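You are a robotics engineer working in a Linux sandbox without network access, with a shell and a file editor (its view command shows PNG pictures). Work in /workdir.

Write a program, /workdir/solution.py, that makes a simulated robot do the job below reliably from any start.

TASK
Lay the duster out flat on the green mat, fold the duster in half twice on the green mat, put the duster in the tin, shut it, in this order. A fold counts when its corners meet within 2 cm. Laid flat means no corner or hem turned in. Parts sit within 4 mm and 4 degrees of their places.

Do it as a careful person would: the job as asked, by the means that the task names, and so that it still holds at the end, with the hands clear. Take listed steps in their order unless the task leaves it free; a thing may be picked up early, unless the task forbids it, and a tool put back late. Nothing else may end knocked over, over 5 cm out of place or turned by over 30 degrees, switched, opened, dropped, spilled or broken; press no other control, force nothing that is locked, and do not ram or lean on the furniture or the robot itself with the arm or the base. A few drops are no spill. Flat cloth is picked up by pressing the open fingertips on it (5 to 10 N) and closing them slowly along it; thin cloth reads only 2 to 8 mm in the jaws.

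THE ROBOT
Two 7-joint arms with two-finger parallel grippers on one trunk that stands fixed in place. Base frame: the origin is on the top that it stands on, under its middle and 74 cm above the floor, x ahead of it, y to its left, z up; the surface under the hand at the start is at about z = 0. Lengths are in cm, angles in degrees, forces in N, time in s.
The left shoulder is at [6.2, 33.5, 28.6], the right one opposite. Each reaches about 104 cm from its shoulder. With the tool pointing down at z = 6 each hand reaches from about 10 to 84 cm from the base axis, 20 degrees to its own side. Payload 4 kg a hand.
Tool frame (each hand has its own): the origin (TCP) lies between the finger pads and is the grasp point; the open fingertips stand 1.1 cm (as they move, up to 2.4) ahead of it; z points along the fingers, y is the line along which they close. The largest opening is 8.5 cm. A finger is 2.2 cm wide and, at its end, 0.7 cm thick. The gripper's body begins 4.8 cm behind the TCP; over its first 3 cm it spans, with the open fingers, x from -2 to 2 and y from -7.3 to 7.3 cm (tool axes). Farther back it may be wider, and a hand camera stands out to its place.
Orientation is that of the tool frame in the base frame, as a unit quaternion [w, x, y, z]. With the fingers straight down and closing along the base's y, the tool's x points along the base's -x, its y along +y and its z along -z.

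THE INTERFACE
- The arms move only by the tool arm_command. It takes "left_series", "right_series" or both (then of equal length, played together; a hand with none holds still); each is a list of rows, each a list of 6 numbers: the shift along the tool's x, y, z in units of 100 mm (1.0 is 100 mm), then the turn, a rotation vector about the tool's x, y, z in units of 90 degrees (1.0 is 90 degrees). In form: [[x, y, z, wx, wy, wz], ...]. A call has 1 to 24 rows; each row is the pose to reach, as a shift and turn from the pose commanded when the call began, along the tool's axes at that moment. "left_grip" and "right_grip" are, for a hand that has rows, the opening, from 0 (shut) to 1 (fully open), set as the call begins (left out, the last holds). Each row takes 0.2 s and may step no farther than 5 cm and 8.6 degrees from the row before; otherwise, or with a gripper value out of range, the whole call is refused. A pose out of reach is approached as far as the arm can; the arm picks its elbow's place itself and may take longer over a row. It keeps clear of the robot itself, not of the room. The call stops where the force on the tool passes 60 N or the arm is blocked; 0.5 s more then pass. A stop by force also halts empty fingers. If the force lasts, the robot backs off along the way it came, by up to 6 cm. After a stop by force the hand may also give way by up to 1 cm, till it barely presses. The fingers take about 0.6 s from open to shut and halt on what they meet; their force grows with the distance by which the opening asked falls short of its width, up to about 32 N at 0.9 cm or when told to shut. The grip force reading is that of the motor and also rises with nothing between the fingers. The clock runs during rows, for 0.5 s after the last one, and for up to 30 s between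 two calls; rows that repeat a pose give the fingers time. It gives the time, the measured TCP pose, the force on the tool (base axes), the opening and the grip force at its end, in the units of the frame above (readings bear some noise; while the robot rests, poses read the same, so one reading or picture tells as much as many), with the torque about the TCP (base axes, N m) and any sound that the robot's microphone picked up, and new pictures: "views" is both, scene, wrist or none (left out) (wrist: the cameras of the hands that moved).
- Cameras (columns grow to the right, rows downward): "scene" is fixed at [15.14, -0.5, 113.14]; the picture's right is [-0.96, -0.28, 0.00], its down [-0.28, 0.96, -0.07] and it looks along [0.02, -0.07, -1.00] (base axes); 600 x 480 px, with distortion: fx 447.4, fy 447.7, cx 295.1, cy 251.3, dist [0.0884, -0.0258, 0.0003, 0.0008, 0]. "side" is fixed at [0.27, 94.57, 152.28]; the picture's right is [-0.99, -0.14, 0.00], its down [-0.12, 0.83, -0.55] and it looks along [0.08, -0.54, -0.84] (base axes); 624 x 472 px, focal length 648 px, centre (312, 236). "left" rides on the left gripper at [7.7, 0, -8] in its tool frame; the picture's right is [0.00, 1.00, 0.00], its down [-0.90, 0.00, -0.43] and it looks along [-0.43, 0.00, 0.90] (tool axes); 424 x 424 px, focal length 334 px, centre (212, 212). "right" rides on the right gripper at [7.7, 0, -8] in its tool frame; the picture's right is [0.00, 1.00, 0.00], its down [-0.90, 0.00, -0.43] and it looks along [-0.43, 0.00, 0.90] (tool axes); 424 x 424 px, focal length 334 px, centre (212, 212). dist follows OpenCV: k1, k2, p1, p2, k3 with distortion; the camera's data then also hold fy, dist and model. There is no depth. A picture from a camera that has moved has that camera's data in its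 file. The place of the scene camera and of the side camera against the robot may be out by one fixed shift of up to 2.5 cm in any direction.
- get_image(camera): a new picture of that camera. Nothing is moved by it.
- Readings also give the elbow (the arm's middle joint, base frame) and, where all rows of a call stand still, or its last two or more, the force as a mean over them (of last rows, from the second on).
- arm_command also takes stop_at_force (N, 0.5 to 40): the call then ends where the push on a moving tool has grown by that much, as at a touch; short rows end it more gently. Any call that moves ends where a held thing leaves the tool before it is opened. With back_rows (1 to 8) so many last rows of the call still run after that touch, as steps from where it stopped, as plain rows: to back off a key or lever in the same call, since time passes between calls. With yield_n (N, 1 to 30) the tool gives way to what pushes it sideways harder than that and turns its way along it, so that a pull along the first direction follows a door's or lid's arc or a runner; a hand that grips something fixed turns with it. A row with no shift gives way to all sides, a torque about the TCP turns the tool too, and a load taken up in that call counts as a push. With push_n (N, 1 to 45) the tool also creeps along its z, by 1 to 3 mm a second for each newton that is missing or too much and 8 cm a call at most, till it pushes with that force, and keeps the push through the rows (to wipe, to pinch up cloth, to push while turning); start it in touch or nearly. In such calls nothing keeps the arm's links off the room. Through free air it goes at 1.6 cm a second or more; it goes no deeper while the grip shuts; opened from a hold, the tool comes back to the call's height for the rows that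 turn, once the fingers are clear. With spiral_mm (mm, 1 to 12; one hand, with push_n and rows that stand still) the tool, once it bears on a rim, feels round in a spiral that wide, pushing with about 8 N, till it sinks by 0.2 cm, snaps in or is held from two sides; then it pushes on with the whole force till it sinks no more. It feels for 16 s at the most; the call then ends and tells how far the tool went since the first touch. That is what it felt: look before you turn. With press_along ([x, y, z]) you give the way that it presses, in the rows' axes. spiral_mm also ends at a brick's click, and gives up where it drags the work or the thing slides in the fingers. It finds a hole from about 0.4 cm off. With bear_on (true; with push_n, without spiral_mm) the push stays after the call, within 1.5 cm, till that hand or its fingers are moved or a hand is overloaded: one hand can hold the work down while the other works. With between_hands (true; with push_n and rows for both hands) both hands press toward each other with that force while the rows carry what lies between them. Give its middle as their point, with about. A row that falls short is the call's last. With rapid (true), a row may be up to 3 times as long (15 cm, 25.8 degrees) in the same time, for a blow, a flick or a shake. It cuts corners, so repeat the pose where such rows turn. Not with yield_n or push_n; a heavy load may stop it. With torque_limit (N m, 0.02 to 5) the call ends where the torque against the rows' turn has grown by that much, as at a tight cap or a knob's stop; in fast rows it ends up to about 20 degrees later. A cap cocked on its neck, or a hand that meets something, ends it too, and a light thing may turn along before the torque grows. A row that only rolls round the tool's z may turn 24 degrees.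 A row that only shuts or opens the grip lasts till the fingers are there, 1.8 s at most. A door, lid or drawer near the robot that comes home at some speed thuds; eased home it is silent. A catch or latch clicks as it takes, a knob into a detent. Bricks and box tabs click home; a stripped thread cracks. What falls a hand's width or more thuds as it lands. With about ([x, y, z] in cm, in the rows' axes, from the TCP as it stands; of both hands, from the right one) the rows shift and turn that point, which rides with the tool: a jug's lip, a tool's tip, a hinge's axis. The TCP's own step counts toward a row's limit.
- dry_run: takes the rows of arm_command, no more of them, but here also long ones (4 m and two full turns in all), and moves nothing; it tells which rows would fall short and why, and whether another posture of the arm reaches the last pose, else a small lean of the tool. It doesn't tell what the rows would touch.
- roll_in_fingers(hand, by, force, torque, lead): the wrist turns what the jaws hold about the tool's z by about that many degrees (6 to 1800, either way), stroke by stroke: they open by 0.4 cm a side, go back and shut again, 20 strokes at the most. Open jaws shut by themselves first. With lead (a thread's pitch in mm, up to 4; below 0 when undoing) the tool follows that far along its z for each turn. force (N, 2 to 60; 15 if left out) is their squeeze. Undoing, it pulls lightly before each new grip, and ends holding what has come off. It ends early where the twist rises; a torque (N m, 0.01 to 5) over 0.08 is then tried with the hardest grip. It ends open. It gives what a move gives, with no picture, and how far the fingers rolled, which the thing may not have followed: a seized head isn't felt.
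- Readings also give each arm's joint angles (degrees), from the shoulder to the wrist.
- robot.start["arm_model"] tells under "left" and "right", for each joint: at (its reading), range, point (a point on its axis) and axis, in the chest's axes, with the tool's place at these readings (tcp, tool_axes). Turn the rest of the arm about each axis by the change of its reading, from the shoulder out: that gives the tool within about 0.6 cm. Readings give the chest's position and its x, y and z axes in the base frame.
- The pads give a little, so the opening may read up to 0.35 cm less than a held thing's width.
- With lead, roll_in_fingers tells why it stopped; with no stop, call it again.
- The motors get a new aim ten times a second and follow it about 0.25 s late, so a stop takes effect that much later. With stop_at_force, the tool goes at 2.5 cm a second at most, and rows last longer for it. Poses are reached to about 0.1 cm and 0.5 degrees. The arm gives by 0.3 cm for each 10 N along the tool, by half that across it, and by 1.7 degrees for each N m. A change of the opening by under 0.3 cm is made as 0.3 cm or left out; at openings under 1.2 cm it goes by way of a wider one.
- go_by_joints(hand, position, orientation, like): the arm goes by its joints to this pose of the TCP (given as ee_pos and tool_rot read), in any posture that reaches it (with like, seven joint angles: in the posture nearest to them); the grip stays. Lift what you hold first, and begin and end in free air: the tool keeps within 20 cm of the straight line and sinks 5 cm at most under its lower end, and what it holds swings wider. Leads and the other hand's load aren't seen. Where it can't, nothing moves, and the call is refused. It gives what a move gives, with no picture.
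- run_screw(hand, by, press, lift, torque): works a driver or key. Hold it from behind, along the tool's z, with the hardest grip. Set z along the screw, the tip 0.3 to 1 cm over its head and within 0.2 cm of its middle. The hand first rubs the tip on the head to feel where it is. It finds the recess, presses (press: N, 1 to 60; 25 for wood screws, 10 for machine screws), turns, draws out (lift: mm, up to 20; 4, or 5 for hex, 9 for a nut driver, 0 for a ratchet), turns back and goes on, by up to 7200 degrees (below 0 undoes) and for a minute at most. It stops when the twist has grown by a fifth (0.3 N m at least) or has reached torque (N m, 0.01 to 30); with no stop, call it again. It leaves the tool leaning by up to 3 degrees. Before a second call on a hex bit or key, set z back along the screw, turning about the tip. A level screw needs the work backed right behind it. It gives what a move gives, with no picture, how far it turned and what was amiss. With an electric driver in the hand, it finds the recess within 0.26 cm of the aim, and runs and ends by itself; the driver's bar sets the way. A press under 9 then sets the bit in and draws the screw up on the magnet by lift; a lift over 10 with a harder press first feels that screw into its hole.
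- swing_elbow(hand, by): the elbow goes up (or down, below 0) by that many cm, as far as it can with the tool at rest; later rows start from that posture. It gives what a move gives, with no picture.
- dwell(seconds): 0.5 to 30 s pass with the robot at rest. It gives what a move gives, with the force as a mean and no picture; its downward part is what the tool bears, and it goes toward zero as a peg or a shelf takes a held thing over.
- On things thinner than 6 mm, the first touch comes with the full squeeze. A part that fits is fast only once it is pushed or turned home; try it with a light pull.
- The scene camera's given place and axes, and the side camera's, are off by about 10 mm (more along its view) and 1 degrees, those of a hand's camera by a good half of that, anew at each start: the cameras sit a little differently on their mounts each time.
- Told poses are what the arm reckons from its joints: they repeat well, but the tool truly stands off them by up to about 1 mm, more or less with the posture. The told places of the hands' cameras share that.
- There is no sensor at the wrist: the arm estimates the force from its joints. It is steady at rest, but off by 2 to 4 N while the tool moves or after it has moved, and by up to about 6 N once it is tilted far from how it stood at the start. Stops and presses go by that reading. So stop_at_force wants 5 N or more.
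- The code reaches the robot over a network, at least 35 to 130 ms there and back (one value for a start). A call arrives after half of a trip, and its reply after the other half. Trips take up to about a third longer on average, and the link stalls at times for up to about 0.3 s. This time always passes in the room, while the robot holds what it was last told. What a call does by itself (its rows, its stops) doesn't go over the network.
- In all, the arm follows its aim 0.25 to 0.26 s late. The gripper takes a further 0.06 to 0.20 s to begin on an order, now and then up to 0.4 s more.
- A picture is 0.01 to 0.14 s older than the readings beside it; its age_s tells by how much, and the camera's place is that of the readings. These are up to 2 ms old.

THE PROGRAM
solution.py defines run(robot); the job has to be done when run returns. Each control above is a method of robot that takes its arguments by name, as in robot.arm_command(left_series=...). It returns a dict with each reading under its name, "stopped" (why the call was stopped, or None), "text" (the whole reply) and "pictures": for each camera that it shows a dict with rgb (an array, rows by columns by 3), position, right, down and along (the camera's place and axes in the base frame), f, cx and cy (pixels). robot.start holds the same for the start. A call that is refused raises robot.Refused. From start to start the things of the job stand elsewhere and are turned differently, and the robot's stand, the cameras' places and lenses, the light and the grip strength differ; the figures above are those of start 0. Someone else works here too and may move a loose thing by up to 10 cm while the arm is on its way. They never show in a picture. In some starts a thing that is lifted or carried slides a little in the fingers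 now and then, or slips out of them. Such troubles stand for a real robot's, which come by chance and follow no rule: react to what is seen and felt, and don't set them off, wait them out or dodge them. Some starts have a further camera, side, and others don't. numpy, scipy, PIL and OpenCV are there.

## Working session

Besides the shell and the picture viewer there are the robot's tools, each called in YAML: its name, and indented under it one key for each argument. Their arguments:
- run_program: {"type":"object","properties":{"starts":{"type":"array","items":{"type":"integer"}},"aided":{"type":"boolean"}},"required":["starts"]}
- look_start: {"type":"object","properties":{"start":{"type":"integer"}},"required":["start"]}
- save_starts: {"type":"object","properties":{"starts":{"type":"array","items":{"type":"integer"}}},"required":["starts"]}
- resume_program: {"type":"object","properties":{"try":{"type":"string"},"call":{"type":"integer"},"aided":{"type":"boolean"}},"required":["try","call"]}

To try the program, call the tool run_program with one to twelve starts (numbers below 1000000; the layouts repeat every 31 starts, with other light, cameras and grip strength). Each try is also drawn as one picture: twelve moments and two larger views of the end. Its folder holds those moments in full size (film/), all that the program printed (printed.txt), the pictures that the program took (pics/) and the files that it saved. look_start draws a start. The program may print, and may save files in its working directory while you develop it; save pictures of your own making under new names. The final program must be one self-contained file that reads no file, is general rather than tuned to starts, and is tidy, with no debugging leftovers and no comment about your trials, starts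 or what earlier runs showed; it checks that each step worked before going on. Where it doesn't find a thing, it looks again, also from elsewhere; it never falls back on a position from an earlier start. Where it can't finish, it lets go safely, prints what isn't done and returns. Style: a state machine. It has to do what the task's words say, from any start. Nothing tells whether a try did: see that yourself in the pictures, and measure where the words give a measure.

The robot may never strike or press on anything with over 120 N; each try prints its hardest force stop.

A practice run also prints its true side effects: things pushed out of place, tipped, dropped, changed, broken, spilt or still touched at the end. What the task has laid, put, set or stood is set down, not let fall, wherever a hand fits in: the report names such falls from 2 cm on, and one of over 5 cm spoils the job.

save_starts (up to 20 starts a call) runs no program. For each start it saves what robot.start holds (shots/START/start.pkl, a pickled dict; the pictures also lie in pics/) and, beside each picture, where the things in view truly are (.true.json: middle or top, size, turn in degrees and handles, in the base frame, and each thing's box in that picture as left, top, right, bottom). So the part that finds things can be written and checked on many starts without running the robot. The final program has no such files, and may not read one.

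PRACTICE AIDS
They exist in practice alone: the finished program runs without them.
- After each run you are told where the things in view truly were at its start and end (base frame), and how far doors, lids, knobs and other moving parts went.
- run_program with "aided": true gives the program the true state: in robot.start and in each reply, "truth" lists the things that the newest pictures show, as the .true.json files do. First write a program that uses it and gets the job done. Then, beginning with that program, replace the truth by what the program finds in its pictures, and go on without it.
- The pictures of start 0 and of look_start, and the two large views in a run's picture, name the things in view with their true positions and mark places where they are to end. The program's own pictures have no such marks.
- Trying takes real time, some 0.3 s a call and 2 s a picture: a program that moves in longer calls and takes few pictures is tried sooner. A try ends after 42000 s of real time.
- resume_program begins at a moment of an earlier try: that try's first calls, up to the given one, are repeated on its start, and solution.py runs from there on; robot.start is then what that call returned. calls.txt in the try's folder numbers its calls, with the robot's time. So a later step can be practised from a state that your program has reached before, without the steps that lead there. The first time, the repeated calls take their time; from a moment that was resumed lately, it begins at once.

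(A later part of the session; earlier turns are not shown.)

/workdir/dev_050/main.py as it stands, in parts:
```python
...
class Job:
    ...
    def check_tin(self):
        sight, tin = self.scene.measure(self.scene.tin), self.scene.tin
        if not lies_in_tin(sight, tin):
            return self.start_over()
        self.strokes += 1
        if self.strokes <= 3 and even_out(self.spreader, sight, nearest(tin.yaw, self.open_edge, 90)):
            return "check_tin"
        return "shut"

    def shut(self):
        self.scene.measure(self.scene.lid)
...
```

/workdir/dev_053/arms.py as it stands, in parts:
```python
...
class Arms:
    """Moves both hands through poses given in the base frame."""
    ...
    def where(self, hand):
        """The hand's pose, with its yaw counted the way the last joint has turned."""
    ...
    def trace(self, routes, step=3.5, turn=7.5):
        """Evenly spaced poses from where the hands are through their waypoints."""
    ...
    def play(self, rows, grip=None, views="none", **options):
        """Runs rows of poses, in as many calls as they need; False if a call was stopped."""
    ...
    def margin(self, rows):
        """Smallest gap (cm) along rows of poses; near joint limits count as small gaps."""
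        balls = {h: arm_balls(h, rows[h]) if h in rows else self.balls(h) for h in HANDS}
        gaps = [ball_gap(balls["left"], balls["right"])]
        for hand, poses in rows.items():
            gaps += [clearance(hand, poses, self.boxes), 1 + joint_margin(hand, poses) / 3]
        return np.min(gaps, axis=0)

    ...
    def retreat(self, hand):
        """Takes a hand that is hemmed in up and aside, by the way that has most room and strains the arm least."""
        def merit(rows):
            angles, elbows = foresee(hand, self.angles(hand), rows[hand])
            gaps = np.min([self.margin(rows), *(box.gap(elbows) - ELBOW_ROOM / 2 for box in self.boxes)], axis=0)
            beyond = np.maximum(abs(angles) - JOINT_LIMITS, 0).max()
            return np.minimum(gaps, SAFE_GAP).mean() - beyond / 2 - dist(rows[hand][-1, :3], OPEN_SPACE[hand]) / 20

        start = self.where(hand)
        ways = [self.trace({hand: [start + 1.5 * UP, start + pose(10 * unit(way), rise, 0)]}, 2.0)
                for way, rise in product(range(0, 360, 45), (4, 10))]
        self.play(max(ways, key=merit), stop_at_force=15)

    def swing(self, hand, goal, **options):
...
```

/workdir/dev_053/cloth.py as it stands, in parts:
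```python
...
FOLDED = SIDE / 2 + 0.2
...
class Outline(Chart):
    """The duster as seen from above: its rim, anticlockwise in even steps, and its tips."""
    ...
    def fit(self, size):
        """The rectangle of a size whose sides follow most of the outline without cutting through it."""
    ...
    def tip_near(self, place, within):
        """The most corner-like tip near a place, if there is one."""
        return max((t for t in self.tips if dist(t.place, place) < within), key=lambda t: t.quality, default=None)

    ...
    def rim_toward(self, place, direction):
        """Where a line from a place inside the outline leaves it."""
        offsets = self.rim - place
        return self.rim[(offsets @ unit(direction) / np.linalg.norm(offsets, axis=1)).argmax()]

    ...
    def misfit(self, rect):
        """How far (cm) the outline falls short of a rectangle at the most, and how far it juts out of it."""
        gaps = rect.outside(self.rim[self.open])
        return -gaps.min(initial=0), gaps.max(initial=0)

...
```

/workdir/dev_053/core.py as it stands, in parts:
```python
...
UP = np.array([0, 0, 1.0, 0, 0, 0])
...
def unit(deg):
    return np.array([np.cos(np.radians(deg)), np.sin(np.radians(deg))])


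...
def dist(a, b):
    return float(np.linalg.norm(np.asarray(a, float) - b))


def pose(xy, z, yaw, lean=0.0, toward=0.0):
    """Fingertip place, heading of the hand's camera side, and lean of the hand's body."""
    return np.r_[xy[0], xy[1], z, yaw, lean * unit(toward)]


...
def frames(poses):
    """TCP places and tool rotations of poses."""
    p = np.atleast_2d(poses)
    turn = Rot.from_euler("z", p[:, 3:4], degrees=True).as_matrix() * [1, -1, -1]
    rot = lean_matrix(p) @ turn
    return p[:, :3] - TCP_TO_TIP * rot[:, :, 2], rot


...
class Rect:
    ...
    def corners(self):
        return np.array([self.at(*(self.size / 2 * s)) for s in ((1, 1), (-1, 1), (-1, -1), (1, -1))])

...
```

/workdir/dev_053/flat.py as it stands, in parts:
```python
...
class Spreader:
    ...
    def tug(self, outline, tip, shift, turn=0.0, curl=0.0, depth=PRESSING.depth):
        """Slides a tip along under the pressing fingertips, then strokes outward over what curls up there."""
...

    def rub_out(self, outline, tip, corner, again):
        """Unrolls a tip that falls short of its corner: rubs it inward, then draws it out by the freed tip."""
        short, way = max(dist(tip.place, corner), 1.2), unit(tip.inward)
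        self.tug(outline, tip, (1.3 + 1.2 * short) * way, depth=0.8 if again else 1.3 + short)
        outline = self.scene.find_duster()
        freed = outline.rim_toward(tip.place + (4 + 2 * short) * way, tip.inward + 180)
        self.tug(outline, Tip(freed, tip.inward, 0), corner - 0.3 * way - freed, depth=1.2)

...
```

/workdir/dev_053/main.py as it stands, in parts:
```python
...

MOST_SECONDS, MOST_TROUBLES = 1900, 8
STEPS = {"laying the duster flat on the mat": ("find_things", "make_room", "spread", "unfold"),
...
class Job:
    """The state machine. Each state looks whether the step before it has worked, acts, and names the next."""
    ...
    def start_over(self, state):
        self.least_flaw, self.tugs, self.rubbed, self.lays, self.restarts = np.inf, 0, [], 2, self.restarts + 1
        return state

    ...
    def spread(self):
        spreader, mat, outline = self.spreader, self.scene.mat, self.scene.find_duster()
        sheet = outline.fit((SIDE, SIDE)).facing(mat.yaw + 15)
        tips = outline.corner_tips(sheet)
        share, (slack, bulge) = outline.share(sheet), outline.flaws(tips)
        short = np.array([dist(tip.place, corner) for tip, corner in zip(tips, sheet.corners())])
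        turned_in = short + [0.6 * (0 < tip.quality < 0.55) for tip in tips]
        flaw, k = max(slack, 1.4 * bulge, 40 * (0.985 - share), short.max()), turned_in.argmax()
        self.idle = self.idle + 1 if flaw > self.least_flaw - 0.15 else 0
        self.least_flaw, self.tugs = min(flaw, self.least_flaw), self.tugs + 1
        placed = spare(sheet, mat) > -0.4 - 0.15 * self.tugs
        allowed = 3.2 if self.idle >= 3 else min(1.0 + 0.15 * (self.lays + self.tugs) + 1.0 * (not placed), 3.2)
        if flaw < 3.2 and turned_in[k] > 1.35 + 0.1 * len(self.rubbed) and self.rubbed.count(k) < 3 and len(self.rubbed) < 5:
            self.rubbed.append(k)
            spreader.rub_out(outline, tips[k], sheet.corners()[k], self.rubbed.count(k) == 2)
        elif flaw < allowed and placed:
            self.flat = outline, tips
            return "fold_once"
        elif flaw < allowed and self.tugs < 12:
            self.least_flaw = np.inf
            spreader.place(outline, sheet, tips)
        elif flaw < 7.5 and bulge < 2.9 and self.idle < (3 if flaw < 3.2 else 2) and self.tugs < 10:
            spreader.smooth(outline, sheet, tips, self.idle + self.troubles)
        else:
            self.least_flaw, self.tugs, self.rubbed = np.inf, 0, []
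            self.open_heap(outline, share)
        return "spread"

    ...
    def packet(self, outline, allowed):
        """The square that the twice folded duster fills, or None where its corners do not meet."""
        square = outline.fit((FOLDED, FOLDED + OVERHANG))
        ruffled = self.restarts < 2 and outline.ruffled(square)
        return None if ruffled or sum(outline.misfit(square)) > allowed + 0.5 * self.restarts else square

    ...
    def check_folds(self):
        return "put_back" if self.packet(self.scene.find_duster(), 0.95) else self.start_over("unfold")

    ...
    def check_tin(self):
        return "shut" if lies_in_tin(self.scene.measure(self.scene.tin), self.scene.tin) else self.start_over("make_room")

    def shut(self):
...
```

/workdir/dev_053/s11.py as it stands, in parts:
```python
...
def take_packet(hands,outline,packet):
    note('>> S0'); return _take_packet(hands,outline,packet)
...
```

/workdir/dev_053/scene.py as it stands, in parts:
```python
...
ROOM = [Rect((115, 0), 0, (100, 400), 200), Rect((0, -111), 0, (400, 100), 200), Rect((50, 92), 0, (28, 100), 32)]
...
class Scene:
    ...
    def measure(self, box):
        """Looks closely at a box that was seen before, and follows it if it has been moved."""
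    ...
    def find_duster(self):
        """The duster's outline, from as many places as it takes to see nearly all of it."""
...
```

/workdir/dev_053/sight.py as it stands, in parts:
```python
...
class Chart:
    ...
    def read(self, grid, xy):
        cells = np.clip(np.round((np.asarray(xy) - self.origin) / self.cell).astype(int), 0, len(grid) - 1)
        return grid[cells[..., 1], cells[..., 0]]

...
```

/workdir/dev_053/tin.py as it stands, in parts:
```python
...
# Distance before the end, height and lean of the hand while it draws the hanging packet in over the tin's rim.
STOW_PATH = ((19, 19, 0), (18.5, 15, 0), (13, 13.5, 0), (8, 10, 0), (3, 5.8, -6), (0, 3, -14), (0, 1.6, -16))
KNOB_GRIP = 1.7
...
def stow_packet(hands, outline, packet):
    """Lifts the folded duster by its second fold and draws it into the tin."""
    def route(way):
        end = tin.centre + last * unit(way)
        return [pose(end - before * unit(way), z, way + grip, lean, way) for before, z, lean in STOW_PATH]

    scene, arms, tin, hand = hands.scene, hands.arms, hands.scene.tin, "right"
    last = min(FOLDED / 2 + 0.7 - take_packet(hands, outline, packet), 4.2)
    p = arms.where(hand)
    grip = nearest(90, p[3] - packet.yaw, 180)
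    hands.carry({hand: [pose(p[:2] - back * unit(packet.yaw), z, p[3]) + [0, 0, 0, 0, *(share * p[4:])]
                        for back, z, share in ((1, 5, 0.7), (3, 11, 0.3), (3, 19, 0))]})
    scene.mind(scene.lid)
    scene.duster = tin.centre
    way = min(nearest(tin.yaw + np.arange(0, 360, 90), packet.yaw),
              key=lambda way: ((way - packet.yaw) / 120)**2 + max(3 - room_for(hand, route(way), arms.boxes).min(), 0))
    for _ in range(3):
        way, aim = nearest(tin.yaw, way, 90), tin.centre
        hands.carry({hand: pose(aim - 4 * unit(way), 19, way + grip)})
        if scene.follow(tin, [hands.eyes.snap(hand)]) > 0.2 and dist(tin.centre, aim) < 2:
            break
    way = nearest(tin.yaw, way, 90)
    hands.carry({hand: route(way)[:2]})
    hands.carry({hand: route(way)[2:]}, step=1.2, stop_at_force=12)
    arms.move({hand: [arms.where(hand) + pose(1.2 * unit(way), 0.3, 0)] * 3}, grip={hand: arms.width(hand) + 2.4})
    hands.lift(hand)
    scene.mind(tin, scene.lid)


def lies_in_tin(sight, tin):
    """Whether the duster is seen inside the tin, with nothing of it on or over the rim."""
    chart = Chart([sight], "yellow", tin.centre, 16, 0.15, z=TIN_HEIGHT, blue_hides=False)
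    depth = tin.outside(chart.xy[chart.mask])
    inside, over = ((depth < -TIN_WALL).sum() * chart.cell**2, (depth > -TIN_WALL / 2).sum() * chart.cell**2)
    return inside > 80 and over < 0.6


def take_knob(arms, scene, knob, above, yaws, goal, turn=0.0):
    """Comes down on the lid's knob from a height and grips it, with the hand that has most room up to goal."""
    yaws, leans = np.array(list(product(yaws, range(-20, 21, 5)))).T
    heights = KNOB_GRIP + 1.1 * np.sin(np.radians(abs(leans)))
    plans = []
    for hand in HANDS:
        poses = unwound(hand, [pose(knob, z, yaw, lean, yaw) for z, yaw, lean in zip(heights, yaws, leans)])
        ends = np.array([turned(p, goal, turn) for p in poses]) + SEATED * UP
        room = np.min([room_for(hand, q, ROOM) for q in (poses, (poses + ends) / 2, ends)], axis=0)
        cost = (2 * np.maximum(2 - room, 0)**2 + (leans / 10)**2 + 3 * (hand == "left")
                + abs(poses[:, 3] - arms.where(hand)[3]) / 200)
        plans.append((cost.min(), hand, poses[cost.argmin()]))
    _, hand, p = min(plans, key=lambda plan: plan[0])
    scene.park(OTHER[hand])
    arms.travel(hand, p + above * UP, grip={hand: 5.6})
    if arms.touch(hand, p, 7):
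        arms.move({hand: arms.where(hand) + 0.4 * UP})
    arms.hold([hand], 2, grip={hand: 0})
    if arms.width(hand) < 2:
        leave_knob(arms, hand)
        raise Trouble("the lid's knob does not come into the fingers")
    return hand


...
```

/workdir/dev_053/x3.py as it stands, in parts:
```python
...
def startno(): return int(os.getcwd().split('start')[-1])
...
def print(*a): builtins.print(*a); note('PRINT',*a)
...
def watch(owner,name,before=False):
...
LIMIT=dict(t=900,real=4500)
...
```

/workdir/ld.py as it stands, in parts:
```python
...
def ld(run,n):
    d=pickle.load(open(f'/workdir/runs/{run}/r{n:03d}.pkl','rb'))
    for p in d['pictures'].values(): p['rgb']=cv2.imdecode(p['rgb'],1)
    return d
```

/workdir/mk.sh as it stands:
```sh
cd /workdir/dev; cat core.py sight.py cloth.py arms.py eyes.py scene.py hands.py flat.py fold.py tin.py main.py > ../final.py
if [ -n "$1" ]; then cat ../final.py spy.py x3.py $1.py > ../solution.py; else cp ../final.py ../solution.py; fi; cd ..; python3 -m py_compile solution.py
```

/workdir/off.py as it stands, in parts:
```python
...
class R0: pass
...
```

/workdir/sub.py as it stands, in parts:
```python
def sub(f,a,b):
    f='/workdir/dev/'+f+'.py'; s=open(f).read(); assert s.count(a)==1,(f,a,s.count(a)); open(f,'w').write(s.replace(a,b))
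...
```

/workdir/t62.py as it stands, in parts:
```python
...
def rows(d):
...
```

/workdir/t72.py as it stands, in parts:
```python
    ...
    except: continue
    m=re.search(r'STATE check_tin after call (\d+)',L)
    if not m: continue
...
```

```bash
cd /workdir; cat > e1.py <<'E'
from sub import *
sub('tin','STOW_PATH = ((19, 19, 0), (18.5, 15, 0), (13, 13.5, 0), (8, 10, 0), (3, 5.8, -6), (0, 3, -14), (0, 1.6, -16))',
 'STOW_PATH = ((19, 19, 0), (18.5, 15, -10), (13, 13.5, -25), (8, 10, -32), (3, 5.8, -32), (0, 3, -32), (0, 1.6, -30))')
sub('tin','last = min(FOLDED / 2 + 0.7 - take_packet(hands, outline, packet), 4.2)','last = FOLDED / 2 + 0.45 - take_packet(hands, outline, packet)')
sub('tin','''def take_knob(''','''def fanned(sight, tin):
    """Whether a layer of the duster in the tin has swung out from under the others."""
    outline = Outline([sight], tin.centre, 13, 1.2, blue_hides=False)
    return outline.misfit(outline.fit((FOLDED, FOLDED)))[1] > 0.55


def take_knob(''')
sub('main','''        return "shut" if lies_in_tin(self.scene.measure(self.scene.tin), self.scene.tin) else self.start_over("make_room")
''','''        sight, tin = self.scene.measure(self.scene.tin), self.scene.tin
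        if not lies_in_tin(sight, tin):
            return self.start_over("make_room")
        if fanned(sight, tin):
            print("check_tin: the duster's layers have shifted")
            if self.arms.reading["time"] < MOST_SECONDS / 2:
                return self.start_over("make_room")
        return "shut"
''')
sub('main','self.packet(self.scene.find_duster(), 0.95)','self.packet(self.scene.find_duster(), 1.08)')
sub('main','MOST_SECONDS, MOST_TROUBLES = 1900, 8','MOST_SECONDS, MOST_TROUBLES = 1500, 8')
sub('main','''        if flaw < 3.2 and turned_in[k] > 1.35 + 0.1 * len(self.rubbed) and self.rubbed.count(k) < 3 and len(self.rubbed) < 5:
            self.rubbed.append(k)
            spreader.rub_out(outline, tips[k], sheet.corners()[k], self.rubbed.count(k) == 2)
''','''        rubs = self.rubbed.count(k)
        may_rub = flaw < 3.2 and rubs < (3 if placed else 1) and len(self.rubbed) < 5
        if may_rub and turned_in[k] > 1.35 + 0.1 * len(self.rubbed):
            self.rubbed.append(k)
            spreader.rub_out(outline, tips[k], sheet.corners()[k], rubs == 1 and tips[k].quality < 0.55)
''')
sub('flat','''    def rub_out(self, outline, tip, corner, again):
        """Unrolls a tip that falls short of its corner: rubs it inward, then draws it out by the freed tip."""
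        short, way = max(dist(tip.place, corner), 1.2), unit(tip.inward)
        self.tug(outline, tip, (1.3 + 1.2 * short) * way, depth=0.8 if again else 1.3 + short)
        outline = self.scene.find_duster()
        freed = outline.rim_toward(tip.place + (4 + 2 * short) * way, tip.inward + 180)
''','''    def rub_out(self, outline, tip, corner, on_flap):
        """Unrolls a tip that falls short of its corner: rubs it inward, then draws it out by the freed tip.

        The fingers stand behind what is turned under, or right on it, so that the mat holds it back.
        """
        short, way = max(dist(tip.place, corner), 1.2), unit(tip.inward)
        self.tug(outline, tip, (1.3 + 1.2 * short) * way, depth=0.8 if on_flap else 1.3 + short)
        outline = self.scene.find_duster()
        freed = outline.rim_toward(tip.place + (4 + 2 * short) * way, tip.inward + 180)
        plain = outline.tip_near(freed, 2.5)
        freed = plain.place if plain and plain.quality > 0.5 else freed
''')
sub('arms','''        start = self.where(hand)
        ways = [self.trace({hand: [start + 1.5 * UP, start + pose(10 * unit(way), rise, 0)]}, 2.0)
                for way, rise in product(range(0, 360, 45), (4, 10))]
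        self.play(max(ways, key=merit), stop_at_force=15)
''','''        for first_rise, rank in ((1.5, 0), (0, 0), (0, 2), (0, 4)):
            start = self.where(hand)
            ways = [self.trace({hand: [start + first_rise * UP, start + pose(10 * unit(way), rise, 0)]}, 2.0)
                    for way, rise in product(range(0, 360, 45), (4, 10))]
            self.play(sorted(ways, key=merit, reverse=True)[rank], stop_at_force=15)
            if dist(self.where(hand)[:3], start[:3]) > 3:
                break
''')
E
python3 e1.py; cat > dev/s19.py <<'E'

STARTS=[1143,1117,1122,1127,1132,1137,1142,1116,1121,1126,1131,1136]
def idx(): return STARTS.index(startno()) if startno() in STARTS else startno()%12
LIMIT.update(t=800,real=2600)
watch(None,'straighten_strip',True); watch(Spreader,'rub_out',True); watch(Job,'start_over',True); watch(Outline,'ruffled'); watch(None,'fanned')
_fanned=fanned
def fanned(*a): return _fanned(*a) or idx()%4==0
_stow=Job.stow
def _stow2(self):
    LIMIT['look']=1
    try: return _stow(self)
    finally: LIMIT['look']=0
Job.stow=_stow2
E
sh mk.sh s19; cat ff.sh; sh ff.sh 3 8 2>&1 | tail -12 | cut -c1-250
cat > t74.py <<'E'
# the retreat that 1108 would take now
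from off import *
exec(open('dev/scene.py').read())
run='053_start1108'; d=ld(run,171); r=R0(); r.start=dict(d); a=Arms(r); a.boxes=ROOM
p=pose((5,-1),1,-27,0); p[4:]=48,-4
from scipy.spatial.transform import Rotation as Rot
pl,ro=frames(p); x,y,z,w=Rot.from_matrix(ro[0]).as_quat()
a.reading.update({'right_ee_pos':[7.18,-1.55,2.95],'right_tool_rot':[w,x,y,z],'right_joint angles':np.array([47,52,-4,119,-47,51,-34.]),'right_elbow':[29,-9,54]})
a.play=lambda rows,**k: print(rows['right'][:,:3].round(1).tolist(),a.margin(rows).round(1))
a.retreat('right')
E
python3 t74.py
```

```text
for n in "$@"; do (V=1 timeout 550 python3 dev/fake.py $n 2>&1 | grep -v '^[0-9]' | sed 's/^STATE //' | cut -c1-150 | uniq | tail -22 | tr '\n' ';' > /tmp/f$n.txt) & done; wait; for n in "$@"; do echo "[$n] $(cat /tmp/f$n.txt)"; done
[3] find_things 0 0;make_room 22 31.4;make_room 31 45.6;spread 33 48.2;spread 52 75.2;spread 90 136.2;spread 103 153.6;spread 116 178.4;fold_once 123 194.8;fold_twice 150 241.2;check_folds 197 308.2;put_back 199 311.2;put_back 208 327.2;stow 210 329.
[8] check_tin: the duster's layers have shifted;make_room 222 347.2;make_room 231 362.2;spread 233 364.8;spread 275 441.4;spread 290 459.4;spread 303 483.6;fold_once 310 500.0;fold_twice 337 546.4;check_folds 384 613.6;put_back 386 616.6;put_back 395
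[[5.5, -1.4, 2.9], [6.5, -2.4, 4.1], [7.5, -3.4, 5.3], [8.5, -4.4, 6.6], [9.5, -5.4, 7.8], [10.5, -6.5, 9.0], [11.5, -7.5, 10.2], [12.5, -8.5, 11.4]] [1.2 2.3 2.6 3.3 3.4 4.  5.  6.3]
[[5.5, -1.4, 1.4], [6.7, -1.4, 2.7], [8.0, -1.4, 3.9], [9.2, -1.4, 5.2], [10.5, -1.4, 6.4], [11.7, -1.4, 7.7], [13.0, -1.4, 8.9], [14.2, -1.4, 10.2], [15.5, -1.4, 11.4]] [0.6 2.2 2.9 3.1 3.3 3.7 4.5 5.5 6.8]
[[5.5, -1.4, 1.4], [7.1, -1.4, 2.1], [8.8, -1.4, 2.7], [10.5, -1.4, 3.4], [12.1, -1.4, 4.1], [13.8, -1.4, 4.7], [15.5, -1.4, 5.4]] [0.6 2.3 3.8 4.5 5.2 5.8 6.5]
[[5.5, -1.4, 1.4], [6.4, -0.5, 2.7], [7.2, 0.4, 3.9], [8.1, 1.2, 5.2], [9.0, 2.1, 6.4], [9.9, 3.0, 7.7], [10.8, 3.9, 8.9], [11.7, 4.8, 10.2], [12.5, 5.7, 11.4]] [0.6 1.6 2.  2.  2.1 2.  2.3 3.  4.1]
```

```bash
cd /workdir; cat /tmp/f3.txt | cut -c240-; echo; cat /tmp/f8.txt | cut -c240-; echo
```

```text
10 329.8;check_tin 235 372.2;shut 237 374.8;check_lid 248 390.2;sim 397 cpu 35;

ack 395 632.8;stow 397 635.4;check_tin 422 675.8;check_tin: the duster's layers have shifted;make_room 424 678.4;make_room 433 693.4;spread 435 696.0;spread 477 772.6;spread 492 790.4;ENOUGH;sim 815 cpu 66;
```

run_program:
  starts: [1143,1117,1122,1127,1132,1137,1142,1116,1121,1126,1131,1136]
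  aided: true

```text
start 1143: the program ran to its end; ended at 640 s after 306 calls; force stops 0; side effects: none; picture: runs/054_start1143/film.png
truly, at the start (base frame, cm): duster middle [7.0, -15.4, 1.9], its own corners [[2.5, -13.4, 0.1], [6.7, -24.6, 1.6], [12.6, -24.0, 0.1], [10.4, -2.3, 0.2]], 34% lying open; green mat top [15.0, 17.0, 0.2], turned -90.0 degrees; tin top [38.6, -4.6, 0.5], turned 12.0 degrees; tin middle [38.6, -4.6, 2.6], turned 12.0 degrees; tin lid middle [36.8, -35.8, 1.8], turned -46.0 degrees
truly, at the end (base frame, cm): duster middle [22.1, 14.5, 0.5], its own corners [[12.0, -1.2, 0.7], [24.1, 4.8, 0.5], [30.9, 30.4, 1.2], [11.4, 21.9, 0.9]], 76% lying open; green mat top [15.0, 17.0, 0.2], turned -90.0 degrees; tin top [54.8, -4.6, 0.4], turned 0.0 degrees; tin middle [54.8, -4.6, 2.5], turned 0.0 degrees; tin lid middle [36.8, -35.8, 1.8], turned -46.0 degrees; screen rest middle [23.5, 46.5, 0.6], turned -90.0 degrees; yellow scrap tray middle [8.0, 45.5, 1.3], turned -90.0 degrees; keypad phone leaflet middle [43.4, 64.0, 13.3], turned -90.0 degrees; red battery cover middle [17.5, 64.0, 2.4], turned -90.0 degrees
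spread: the duster slipped out of the fingers
ENOUGH

start 1117: the program ran to its end; ended at 605 s after 289 calls; force stops 0; side effects: none; picture: runs/054_start1117/film.png
truly, at the start (base frame, cm): duster middle [5.0, -14.7, 1.8], its own corners [[0.4, -10.9, 0.1], [0.7, -24.5, 0.1], [6.0, -25.1, 3.4], [10.7, -6.0, 0.1]], 35% lying open; green mat top [15.0, 17.0, 0.2], turned -90.0 degrees; tin top [43.7, -6.2, 0.5], turned 14.0 degrees; tin middle [43.8, -6.2, 2.6], turned 14.0 degrees; tin lid middle [40.9, -32.4, 1.8], turned -85.0 degrees
truly, at the end (base frame, cm): duster middle [23.8, 24.3, 0.8], its own corners [[19.4, 33.6, 1.7], [17.0, 27.6, 0.4], [17.5, 29.1, 0.4], [16.5, 30.9, 1.4]], 29% lying open; green mat top [15.0, 17.0, 0.2], turned -90.0 degrees; tin top [53.9, -6.0, 0.4], turned 1.0 degrees; tin middle [53.9, -6.0, 2.5], turned 1.0 degrees; tin lid middle [40.9, -32.4, 1.8], turned -85.0 degrees; new screen middle [24.0, 46.5, 1.3], turned -90.0 degrees; screen rest middle [23.5, 46.5, 0.6], turned -90.0 degrees; yellow scrap tray middle [8.0, 45.5, 1.3], turned -90.0 degrees; keypad phone leaflet middle [43.4, 64.0, 13.3], turned -90.0 degrees
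ENOUGH

start 1122: the program ran to its end; ended at 518 s after 247 calls; force stops 0; side effects: none; picture: runs/054_start1122/film.png
truly, at the start (base frame, cm): duster middle [9.7, -14.6, 1.7], its own corners [[7.0, -12.4, 0.1], [9.1, -23.9, 0.1], [10.9, -25.6, 0.1], [14.6, -5.8, 0.1]], 33% lying open; green mat top [15.0, 17.0, 0.2], turned -90.0 degrees; tin top [38.6, -15.1, 0.4], turned -76.0 degrees; tin middle [38.6, -15.1, 2.5], turned -76.0 degrees; tin lid middle [33.2, -42.3, 1.8], turned 5.0 degrees
truly, at the end (base frame, cm): duster middle [38.7, -16.5, 0.9], its own corners [[31.0, -11.9, 1.1], [31.1, -11.3, 0.9], [30.5, -11.8, 1.0], [30.9, -11.9, 0.7]], 26% lying open; green mat top [15.0, 17.0, 0.2], turned -90.0 degrees; tin top [38.7, -15.2, 0.4], turned -76.0 degrees; tin middle [38.7, -15.2, 2.5], turned -76.0 degrees; tin lid middle [38.8, -15.2, 6.1], turned 13.0 degrees; keypad phone leaflet middle [43.4, 64.0, 13.3], turned -90.0 degrees; new screen middle [24.0, 46.5, 1.3], turned -90.0 degrees; screen rest middle [23.5, 46.5, 0.6], turned -90.0 degrees; yellow scrap tray middle [8.0, 45.5, 1.3], turned -90.0 degrees

start 1127: the program ran to its end; ended at 472 s after 233 calls; force stops 0; side effects: none; picture: runs/054_start1127/film.png
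truly, at the start (base frame, cm): duster middle [7.4, -16.6, 1.5], its own corners [[6.2, -13.6, 0.1], [5.0, -26.4, 2.2], [8.5, -26.6, 0.1], [14.1, -4.7, 0.1]], 35% lying open; green mat top [15.0, 17.0, 0.2], turned -90.0 degrees; tin top [41.4, -9.1, 0.4], turned -145.0 degrees; tin middle [41.4, -9.1, 2.5], turned -145.0 degrees; tin lid middle [32.9, -38.6, 1.8], turned -163.0 degrees
truly, at the end (base frame, cm): duster middle [41.3, -10.4, 0.9], its own corners [[32.7, -9.9, 1.5], [32.6, -9.6, 1.3], [31.9, -7.9, 1.0], [32.1, -8.0, 0.6]], 26% lying open; green mat top [15.0, 17.0, 0.2], turned -90.0 degrees; tin top [41.6, -9.1, 0.4], turned -145.0 degrees; tin middle [41.6, -9.1, 2.5], turned -145.0 degrees; tin lid middle [41.6, -9.0, 6.1], turned -146.0 degrees; yellow scrap tray middle [8.0, 45.5, 1.3], turned -90.0 degrees

start 1132: the program ran to its end; ended at 597 s after 287 calls; force stops 0; side effects: none; picture: runs/054_start1132/film.png
truly, at the start (base frame, cm): duster middle [6.5, -16.4, 1.9], its own corners [[2.0, -12.1, 0.1], [3.5, -24.8, 0.2], [3.7, -22.7, 0.3], [14.1, -4.4, 0.2]], 27% lying open; green mat top [15.0, 17.0, 0.2], turned -90.0 degrees; tin top [37.9, -13.7, 0.4], turned 18.0 degrees; tin middle [37.9, -13.7, 2.5], turned 18.0 degrees; tin lid middle [34.2, -42.9, 1.8], turned 23.0 degrees
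truly, at the end (base frame, cm): duster middle [21.1, 23.5, 0.7], its own corners [[33.4, 24.7, 1.2], [28.2, 20.9, 1.3], [9.3, 15.4, 0.5], [16.6, 12.2, 1.3]], 46% lying open; green mat top [15.0, 17.0, 0.2], turned -90.0 degrees; tin top [47.9, -20.0, 0.4], turned 17.0 degrees; tin middle [47.9, -20.0, 2.5], turned 17.0 degrees; tin lid middle [34.2, -42.9, 1.8], turned 23.0 degrees; new screen middle [24.0, 46.5, 1.3], turned -90.0 degrees; screen rest middle [23.5, 46.5, 0.6], turned -90.0 degrees; yellow scrap tray middle [8.0, 45.5, 1.3], turned -90.0 degrees; keypad phone leaflet middle [43.4, 64.0, 13.3], turned -90.0 degrees; red battery cover middle [17.5, 64.0, 2.4], turned -90.0 degrees; inner frame middle [17.5, 64.0, 2.4], turned -90.0 degrees
check_tin: the duster's layers have shifted
ENOUGH

start 1137: the program ran to its end; ended at 534 s after 261 calls; force stops 0; side effects: none; picture: runs/054_start1137/film.png
truly, at the start (base frame, cm): duster middle [9.9, -14.8, 1.7], its own corners [[5.4, -10.1, 0.1], [6.1, -22.1, 1.2], [11.0, -24.4, 3.0], [14.9, -2.1, 0.1]], 35% lying open; green mat top [15.0, 17.0, 0.2], turned -90.0 degrees; tin top [45.0, -9.9, 0.4], turned 134.0 degrees; tin middle [45.0, -9.9, 2.5], turned 134.0 degrees; tin lid middle [42.0, -38.3, 1.8], turned 36.0 degrees
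truly, at the end (base frame, cm): duster middle [45.6, -11.1, 0.9], its own corners [[36.7, -10.9, 1.7], [36.7, -10.2, 1.0], [36.2, -11.6, 1.1], [36.3, -11.5, 0.5]], 26% lying open; green mat top [15.0, 17.0, 0.2], turned -90.0 degrees; tin top [45.3, -9.9, 0.4], turned 134.0 degrees; tin middle [45.3, -9.9, 2.5], turned 134.0 degrees; tin lid middle [45.4, -9.8, 6.1], turned 44.0 degrees; red battery cover middle [17.5, 64.0, 2.4], turned -90.0 degrees; inner frame middle [17.5, 64.0, 2.4], turned -90.0 degrees; keypad phone leaflet middle [43.4, 64.0, 13.3], turned -90.0 degrees; new screen middle [24.0, 46.5, 1.3], turned -90.0 degrees; screen rest middle [23.5, 46.5, 0.6], turned -90.0 degrees; yellow scrap tray middle [8.0, 45.5, 1.3], turned -90.0 degrees

start 1142: the program ran to its end; ended at 563 s after 282 calls; force stops 0; side effects: none; picture: runs/054_start1142/film.png
truly, at the start (base frame, cm): duster middle [4.6, -17.1, 2.0], its own corners [[0.2, -12.2, 0.1], [1.0, -27.2, 0.1], [7.6, -26.9, 0.1], [11.6, -5.5, 0.2]], 34% lying open; green mat top [15.0, 17.0, 0.2], turned -90.0 degrees; tin top [37.7, -10.6, 0.4], turned 24.0 degrees; tin middle [37.7, -10.6, 2.5], turned 24.0 degrees; tin lid middle [35.0, -40.6, 1.8], turned 131.0 degrees
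truly, at the end (base frame, cm): duster middle [37.9, -12.7, 0.9], its own corners [[29.1, -10.3, 1.3], [29.0, -10.1, 1.1], [29.2, -10.3, 0.8], [29.3, -9.8, 0.8]], 26% lying open; green mat top [15.0, 17.0, 0.2], turned -90.0 degrees; tin top [37.8, -10.6, 0.4], turned 24.0 degrees; tin middle [37.8, -10.6, 2.5], turned 24.0 degrees; tin lid middle [37.9, -10.6, 6.1], turned 114.0 degrees; red battery cover middle [17.5, 64.0, 2.4], turned -90.0 degrees; inner frame middle [17.5, 64.0, 2.4], turned -90.0 degrees; keypad phone leaflet middle [43.4, 64.0, 13.3], turned -90.0 degrees; new screen middle [24.0, 46.5, 1.3], turned -90.0 degrees; screen rest middle [23.5, 46.5, 0.6], turned -90.0 degrees; yellow scrap tray middle [8.0, 45.5, 1.3], turned -90.0 degrees
shut: the lid's knob does not come into the fingers

start 1116: the program ran to its end; ended at 503 s after 246 calls; force stops 0; side effects: none; picture: runs/054_start1116/film.png
truly, at the start (base frame, cm): duster middle [10.2, -13.2, 2.0], its own corners [[6.0, -10.5, 0.1], [10.5, -23.5, 0.1], [14.7, -23.5, 0.1], [12.4, -1.9, 0.3]], 33% lying open; green mat top [15.0, 17.0, 0.2], turned -90.0 degrees; tin top [44.9, -7.2, 0.4], turned 54.0 degrees; tin middle [44.9, -7.2, 2.5], turned 54.0 degrees; tin lid middle [33.5, -42.2, 1.8], turned 7.0 degrees
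truly, at the end (base frame, cm): duster middle [45.5, -8.4, 0.9], its own corners [[36.4, -10.8, 1.4], [35.8, -9.6, 1.2], [37.0, -10.6, 1.0], [37.1, -10.5, 0.8]], 27% lying open; green mat top [15.0, 17.0, 0.2], turned -90.0 degrees; tin top [45.0, -7.2, 0.4], turned 54.0 degrees; tin middle [45.0, -7.2, 2.5], turned 54.0 degrees; tin lid middle [45.1, -7.2, 6.1], turned -37.0 degrees; keypad phone leaflet middle [43.4, 64.0, 13.3], turned -90.0 degrees; new screen middle [24.0, 46.5, 1.3], turned -90.0 degrees; screen rest middle [23.5, 46.5, 0.6], turned -90.0 degrees; yellow scrap tray middle [8.0, 45.5, 1.3], turned -90.0 degrees

start 1121: the program ran to its end; ended at 633 s after 296 calls; force stops 0; side effects: none; picture: runs/054_start1121/film.png
truly, at the start (base frame, cm): duster middle [7.7, -16.3, 1.8], its own corners [[2.5, -15.2, 0.1], [7.8, -26.5, 0.1], [8.5, -26.4, 0.5], [12.1, -3.9, 0.1]], 30% lying open; green mat top [15.0, 17.0, 0.2], turned -90.0 degrees; tin top [45.0, -8.5, 0.4], turned -13.0 degrees; tin middle [45.0, -8.5, 2.5], turned -13.0 degrees; tin lid middle [37.2, -36.5, 1.8], turned -63.0 degrees
truly, at the end (base frame, cm): duster middle [29.8, 24.2, 1.3], its own corners [[24.7, 31.7, 0.3], [24.7, 34.0, 0.6], [23.6, 12.7, 0.3], [23.6, 15.1, 0.5]], 33% lying open; green mat top [15.0, 17.0, 0.2], turned -90.0 degrees; tin top [53.1, -14.4, 0.4], turned -13.0 degrees; tin middle [53.1, -14.4, 2.5], turned -13.0 degrees; tin lid middle [37.2, -36.5, 1.8], turned -63.0 degrees; new screen middle [24.0, 46.5, 1.3], turned -90.0 degrees; screen rest middle [23.5, 46.5, 0.6], turned -90.0 degrees; yellow scrap tray middle [8.0, 45.5, 1.3], turned -90.0 degrees; keypad phone leaflet middle [43.4, 64.0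, 13.3], turned -90.0 degrees; red battery cover middle [17.5, 64.0, 2.4], turned -90.0 degrees; inner frame middle [17.5, 64.0, 2.4], turned -90.0 degrees
check_tin: the duster's layers have shifted
ENOUGH

start 1126: the program ran to its end; ended at 499 s after 230 calls; force stops 0; side effects: none; picture: runs/054_start1126/film.png
truly, at the start (base frame, cm): duster middle [7.4, -15.2, 1.6], its own corners [[7.5, -13.6, 0.1], [4.7, -24.4, 0.4], [7.4, -26.1, 0.1], [15.8, -4.5, 0.1]], 36% lying open; green mat top [15.0, 17.0, 0.2], turned -90.0 degrees; tin top [42.0, -10.4, 0.4], turned 20.0 degrees; tin middle [42.0, -10.4, 2.5], turned 20.0 degrees; tin lid middle [32.5, -38.0, 1.8], turned -82.0 degrees
truly, at the end (base frame, cm): duster middle [42.5, -12.2, 0.9], its own corners [[34.3, -8.5, 1.4], [34.1, -7.9, 0.8], [34.1, -8.2, 0.7], [34.2, -8.4, 0.5]], 26% lying open; green mat top [15.0, 17.0, 0.2], turned -90.0 degrees; tin top [42.2, -10.5, 0.4], turned 20.0 degrees; tin middle [42.2, -10.5, 2.5], turned 20.0 degrees; tin lid middle [42.3, -10.4, 6.1], turned -70.0 degrees; keypad phone leaflet middle [43.4, 64.0, 13.3], turned -90.0 degrees; new screen middle [24.0, 46.5, 1.3], turned -90.0 degrees; screen rest middle [23.5, 46.5, 0.6], turned -90.0 degrees; yellow scrap tray middle [8.0, 45.5, 1.3], turned -90.0 degrees

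start 1131: the program ran to its end; ended at 468 s after 228 calls; force stops 0; side effects: none; picture: runs/054_start1131/film.png
truly, at the start (base frame, cm): duster middle [8.5, -16.4, 1.4], its own corners [[6.7, -13.1, 0.1], [5.7, -26.5, 0.1], [8.9, -26.9, 0.1], [12.5, -7.2, 0.1]], 32% lying open; green mat top [15.0, 17.0, 0.2], turned -90.0 degrees; tin top [40.8, -14.2, 0.4], turned -88.0 degrees; tin middle [40.8, -14.2, 2.5], turned -88.0 degrees; tin lid middle [41.6, -40.0, 1.8], turned 34.0 degrees
truly, at the end (base frame, cm): duster middle [21.4, 23.0, 1.1], its own corners [[32.3, 10.5, 1.5], [24.5, 23.1, 0.7], [9.7, 27.9, 3.0], [31.2, 27.8, 0.5]], 36% lying open; green mat top [15.0, 17.0, 0.2], turned -90.0 degrees; tin top [53.0, -14.2, 0.4], turned -90.0 degrees; tin middle [53.0, -14.2, 2.5], turned -90.0 degrees; tin lid middle [41.6, -40.0, 1.8], turned 34.0 degrees; new screen middle [24.0, 46.5, 1.3], turned -90.0 degrees; screen rest middle [23.5, 46.5, 0.6], turned -90.0 degrees; yellow scrap tray middle [8.0, 45.5, 1.3], turned -90.0 degrees; keypad phone leaflet middle [43.4, 64.0, 13.3], turned -90.0 degrees; red battery cover middle [17.5, 64.0, 2.4], turned -90.0 degrees; inner frame middle [17.5, 64.0, 2.4], turned -90.0 degrees
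ENOUGH

start 1136: the program ran to its end; ended at 597 s after 297 calls; force stops 0; side effects: none; picture: runs/054_start1136/film.png
truly, at the start (base frame, cm): duster middle [9.0, -16.4, 1.8], its own corners [[4.9, -11.6, 0.1], [5.7, -23.6, 0.2], [12.4, -27.9, 0.1], [15.7, -4.9, 0.2]], 35% lying open; green mat top [15.0, 17.0, 0.2], turned -90.0 degrees; tin top [48.9, 1.9, 0.4], turned 79.0 degrees; tin middle [48.9, 1.9, 2.5], turned 79.0 degrees; tin lid middle [39.7, -37.2, 1.8], turned -146.0 degrees
truly, at the end (base frame, cm): duster middle [27.0, 16.4, 0.7], its own corners [[18.8, 1.0, 1.2], [41.4, 5.5, 0.3], [34.6, 19.6, 0.4], [13.3, 24.1, 2.4]], 77% lying open; green mat top [15.0, 17.0, 0.2], turned -90.0 degrees; tin top [53.0, 1.9, 0.4], turned 90.0 degrees; tin middle [53.0, 1.9, 2.5], turned 90.0 degrees; tin lid middle [39.7, -37.2, 1.8], turned -146.0 degrees; new screen middle [24.0, 46.5, 1.3], turned -90.0 degrees; screen rest middle [23.5, 46.5, 0.6], turned -90.0 degrees; yellow scrap tray middle [8.0, 45.5, 1.3], turned -90.0 degrees; keypad phone leaflet middle [43.4, 64.0, 13.3], turned -90.0 degrees
ENOUGH
```

```bash
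cd /workdir; cp -r dev dev_054; python3 t62.py 054 2>&1 | grep -v " shut " | cut -c1-200; for s in 1143 1117 1122 1127 1132 1137 1142 1116 1121 1126 1131 1136; do echo "== $s"; grep -h "^STATE\|^PRINT\|>> rub_out\|>> start_over\|>> straighten\|== misfit\|== ruffled.*True\|>> lay\|>> drag\|>> smooth\|>> place" runs/054_start$s/log.txt | sed -e 's/STATE //; s/ after call /@/; s/ t / /; s/== misfit.*->/mf/; s/>> \(lay\|drag\|smooth\|place\|straighten\|rub_out\).*/\1/; s/== ruffled.*/RUFFLED/' | cut -c1-60 | tr '\n' ';' | sed 's/spread@/s@/g; s/.*make_room@3[0-9] [0-9.]*;//' | cut -c1-1100; echo; done
```

```text
054 1116 folds 1.6 along [ 0.7  1.3 -0.3] lat [-0.1  0.0 -0.2] z [ 1.4  1.2  1.0  1.0] 
054 1116 k_tin 1.6 along [ 0.4  1.6  0.0] lat [-0.7 -0.0 -0.1] z [ 1.4  1.2  1.0  0.8] 
054 1121 folds 1.7 along [ 1.1  1.5 -0.2] lat [ 0.6 -0.1  0.1] z [ 1.4  0.6  0.5  0.3] 
054 1121 k_tin 1.9 along [ 0.9  1.6 -0.2] lat [-0.2 -0.1 -0.2] z [ 1.5  0.8  0.6  0.5] 
054 1122 folds 1.3 along [ 0.5  1.1 -0.2] lat [-0.1  0.0 -0.1] z [ 0.9  0.6  0.8  0.7] 
054 1122 k_tin 0.9 along [ 0.1  0.6  0.2] lat [ 0.1  0.4 -0.4] z [ 1.1  0.9  1.0  0.7] 
054 1126 folds 1.2 along [ 0.0  0.8 -0.3] lat [ 0.2  0.1  0.0] z [ 1.5  0.7  0.5  0.3] 
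054 1126 k_tin 0.9 along [-0.0  0.5  0.3] lat [ 0.1 -0.0 -0.1] z [ 1.4  0.8  0.7  0.5] 
054 1127 folds 1.2 along [ 0.2  0.9 -0.3] lat [ 0.3  0.0  0.1] z [ 0.9  0.7  0.6  0.4] 
054 1127 k_tin 2.2 along [-1.9 -1.6  0.2] lat [-0.6 -0.5 -0.1] z [ 1.5  1.3  1.0  0.6] 
054 1132 folds 1.4 along [ 0.1  1.1 -0.2] lat [ 0.2  0.6  0.1] z [ 1.0  0.8  0.5  0.3] 
054 1132 k_tin 0.9 along [-0.2  0.7  0.0] lat [ 0.5  0.6 -0.1] z [ 1.0  0.8  0.7  0.5] 
054 1136 folds 3.4 along [-1.1  1.3 -1.4] lat [-1.1  1.3 -0.4] z [ 0.4  0.3  0.5  0.5] 
054 1137 folds 1.4 along [ 0.2  1.0 -0.4] lat [ 0.3  0.4  0.1] z [ 1.5  0.7  0.6  0.3] 
054 1137 k_tin 1.5 along [ 0.1  0.6 -0.0] lat [ 0.8  1.3 -0.1] z [ 1.7  1.0  1.1  0.5] 
054 1142 folds 0.8 along [ 0.0  0.3 -0.3] lat [-0.2 -0.3  0.2] z [ 0.9  0.7  0.5  0.4] 
054 1142 k_tin 0.8 along [-0.3 -0.1 -0.4] lat [-0.5 -0.4 -0.3] z [ 1.3  1.1  0.8  0.8] 
054 1143 folds 23.6 along [-22.9   0.4  -1.6] lat [-0.6  3.2 -0.5] z [ 1.9  0.6  0.5  0.5] 
== 1143
s@33 78.6;drag;PRINT spread: the duster slipped out of the fingers;s@54 124.1;lay;s@92 205.5;rub_out;s@113 243.8;place;s@122 263.1;smooth;s@132 280.1;rub_out;s@160 338.4;place;s@174 368.2;fold_once@180 382.9;fold_twice@208 438.0;mf [0.42 0.22];check_folds@253 525.6;RUFFLED;>> start_over [. unfold];unfold@256 529.3;drag;s@274 574.2;lay;PRINT ENOUGH;

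== 1117
s@32 75.7;drag;s@52 122.3;lay;s@87 201.1;lay;s@124 275.9;lay;s@157 341.2;rub_out;s@176 374.0;place;s@185 392.0;rub_out;s@210 440.8;fold_once@217 457.9;fold_twice@244 509.1;mf [0.52 0.24];PRINT ENOUGH;

== 1122
s@32 77.5;drag;s@52 119.6;lay;s@87 199.8;rub_out;s@106 235.2;place;s@116 258.5;fold_once@118 262.3;fold_twice@145 313.1;mf [0.69 0.21];check_folds@190 404.9;mf [0.56 0.07];put_back@193 408.9;put_back@203 432.2;stow@205 434.9;mf [0.59 0.07];check_tin@230 484.4;mf [1.03 0.06];shut@232 487.1;check_lid@243 511.6;

== 1127
s@33 76.9;drag;s@53 115.3;lay;s@90 192.1;place;s@103 226.7;fold_once@105 230.4;fold_twice@132 279.4;mf [0.41 0.18];check_folds@177 368.2;mf [0.35 0.12];put_back@179 371.3;put_back@189 391.1;stow@191 393.6;mf [0.37 0.11];check_tin@216 439.1;mf [0.64 0.08];shut@218 441.8;check_lid@229 465.7;

== 1132
s@33 78.8;drag;s@53 116.5;lay;s@88 190.5;place;s@101 224.8;fold_once@103 228.6;fold_twice@130 277.5;mf [0.50 0.16];check_folds@175 367.6;mf [0.70 0.17];put_back@177 370.7;put_back@187 390.6;stow@189 393.2;mf [0.74 0.15];check_tin@214 442.0;mf [0.76 0.00];PRINT check_tin: the duster's layers have shifted;>> start_over [. make_room];make_room@216 444.6;make_room@225 460.2;s@227 462.8;drag;s@250 519.7;lay;PRINT ENOUGH;

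== 1137
s@32 75.8;drag;s@52 118.5;lay;s@87 194.0;rub_out;s@107 236.2;smooth;s@118 255.9;place;s@128 277.9;fold_once@134 290.7;fold_twice@161 342.3;mf [0.52 0.22];check_folds@206 430.4;mf [0.54 0.17];put_back@208 433.5;put_back@217 452.7;stow@219 455.2;mf [0.56 0.16];check_tin@244 504.0;mf [1.12 0.30];shut@246 506.6;check_lid@257 527.5;

== 1142
s@33 77.8;drag;s@53 118.2;lay;s@90 190.7;rub_out;s@113 234.4;place;s@122 252.7;place;s@136 282.2;fold_once@142 296.2;fold_twice@170 348.4;mf [0.73 0.36];check_folds@215 439.3;mf [0.44 0.14];put_back@217 442.4;put_back@227 463.4;stow@229 466.0;mf [0.46 0.17];check_tin@254 513.8;mf [1.00 0.03];shut@256 516.5;PRINT shut: the lid's knob does not come into the fingers;shut@266 534.0;check_lid@278 554.6;

== 1116
s@32 75.8;drag;s@52 118.1;lay;s@87 194.4;rub_out;s@106 228.3;place;s@116 249.9;fold_once@118 253.9;fold_twice@145 302.7;mf [0.44 0.21];check_folds@190 392.2;mf [0.30 0.18];put_back@193 395.9;put_back@203 420.6;stow@205 423.5;mf [0.30 0.16];check_tin@230 472.9;mf [0.60 0.43];shut@232 475.6;check_lid@242 495.9;

== 1121
s@33 75.5;drag;s@53 124.1;lay;s@88 201.1;smooth;s@100 233.2;rub_out;s@129 295.4;place;s@143 324.3;fold_once@149 337.9;fold_twice@177 393.3;mf [0.39 0.27];check_folds@222 484.4;mf [0.31 0.22];put_back@224 487.7;put_back@234 507.4;stow@236 510.1;mf [0.29 0.21];check_tin@261 557.6;mf [0.31 0.23];PRINT check_tin: the duster's layers have shifted;>> start_over [. make_room];make_room@263 560.2;make_room@272 577.4;s@274 580.0;drag;PRINT ENOUGH;

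== 1126
s@32 77.0;drag;s@51 120.4;lay;s@86 198.6;place;s@97 230.1;fold_once@101 238.6;fold_twice@128 293.9;mf [0.45 0.21];check_folds@173 384.3;mf [0.51 0.13];put_back@176 388.2;put_back@186 412.4;stow@188 415.0;mf [0.46 0.16];check_tin@213 463.6;mf [0.68 0.00];shut@215 466.3;check_lid@226 491.8;

== 1131
s@32 75.7;drag;s@52 117.8;lay;s@87 186.3;lay;s@120 252.7;lay;s@158 330.4;lay;s@194 399.5;lay;PRINT ENOUGH;

== 1136
s@32 76.3;drag;s@51 119.3;lay;s@87 188.8;lay;s@121 255.4;rub_out;s@143 298.1;place;s@152 316.1;place;s@161 333.4;fold_once@167 346.9;fold_twice@196 403.7;mf [0.57 0.51];check_folds@243 492.1;mf [0.92 1.03];>> start_over [. unfold];unfold@246 495.7;drag;s@265 538.9;lay;PRINT ENOUGH;
```

```bash
cd /workdir; A=20,12,30 python3 st.py 228 7 054_start1131 054_start1117 054_start1136:0-250
```

```text
(no output)
```

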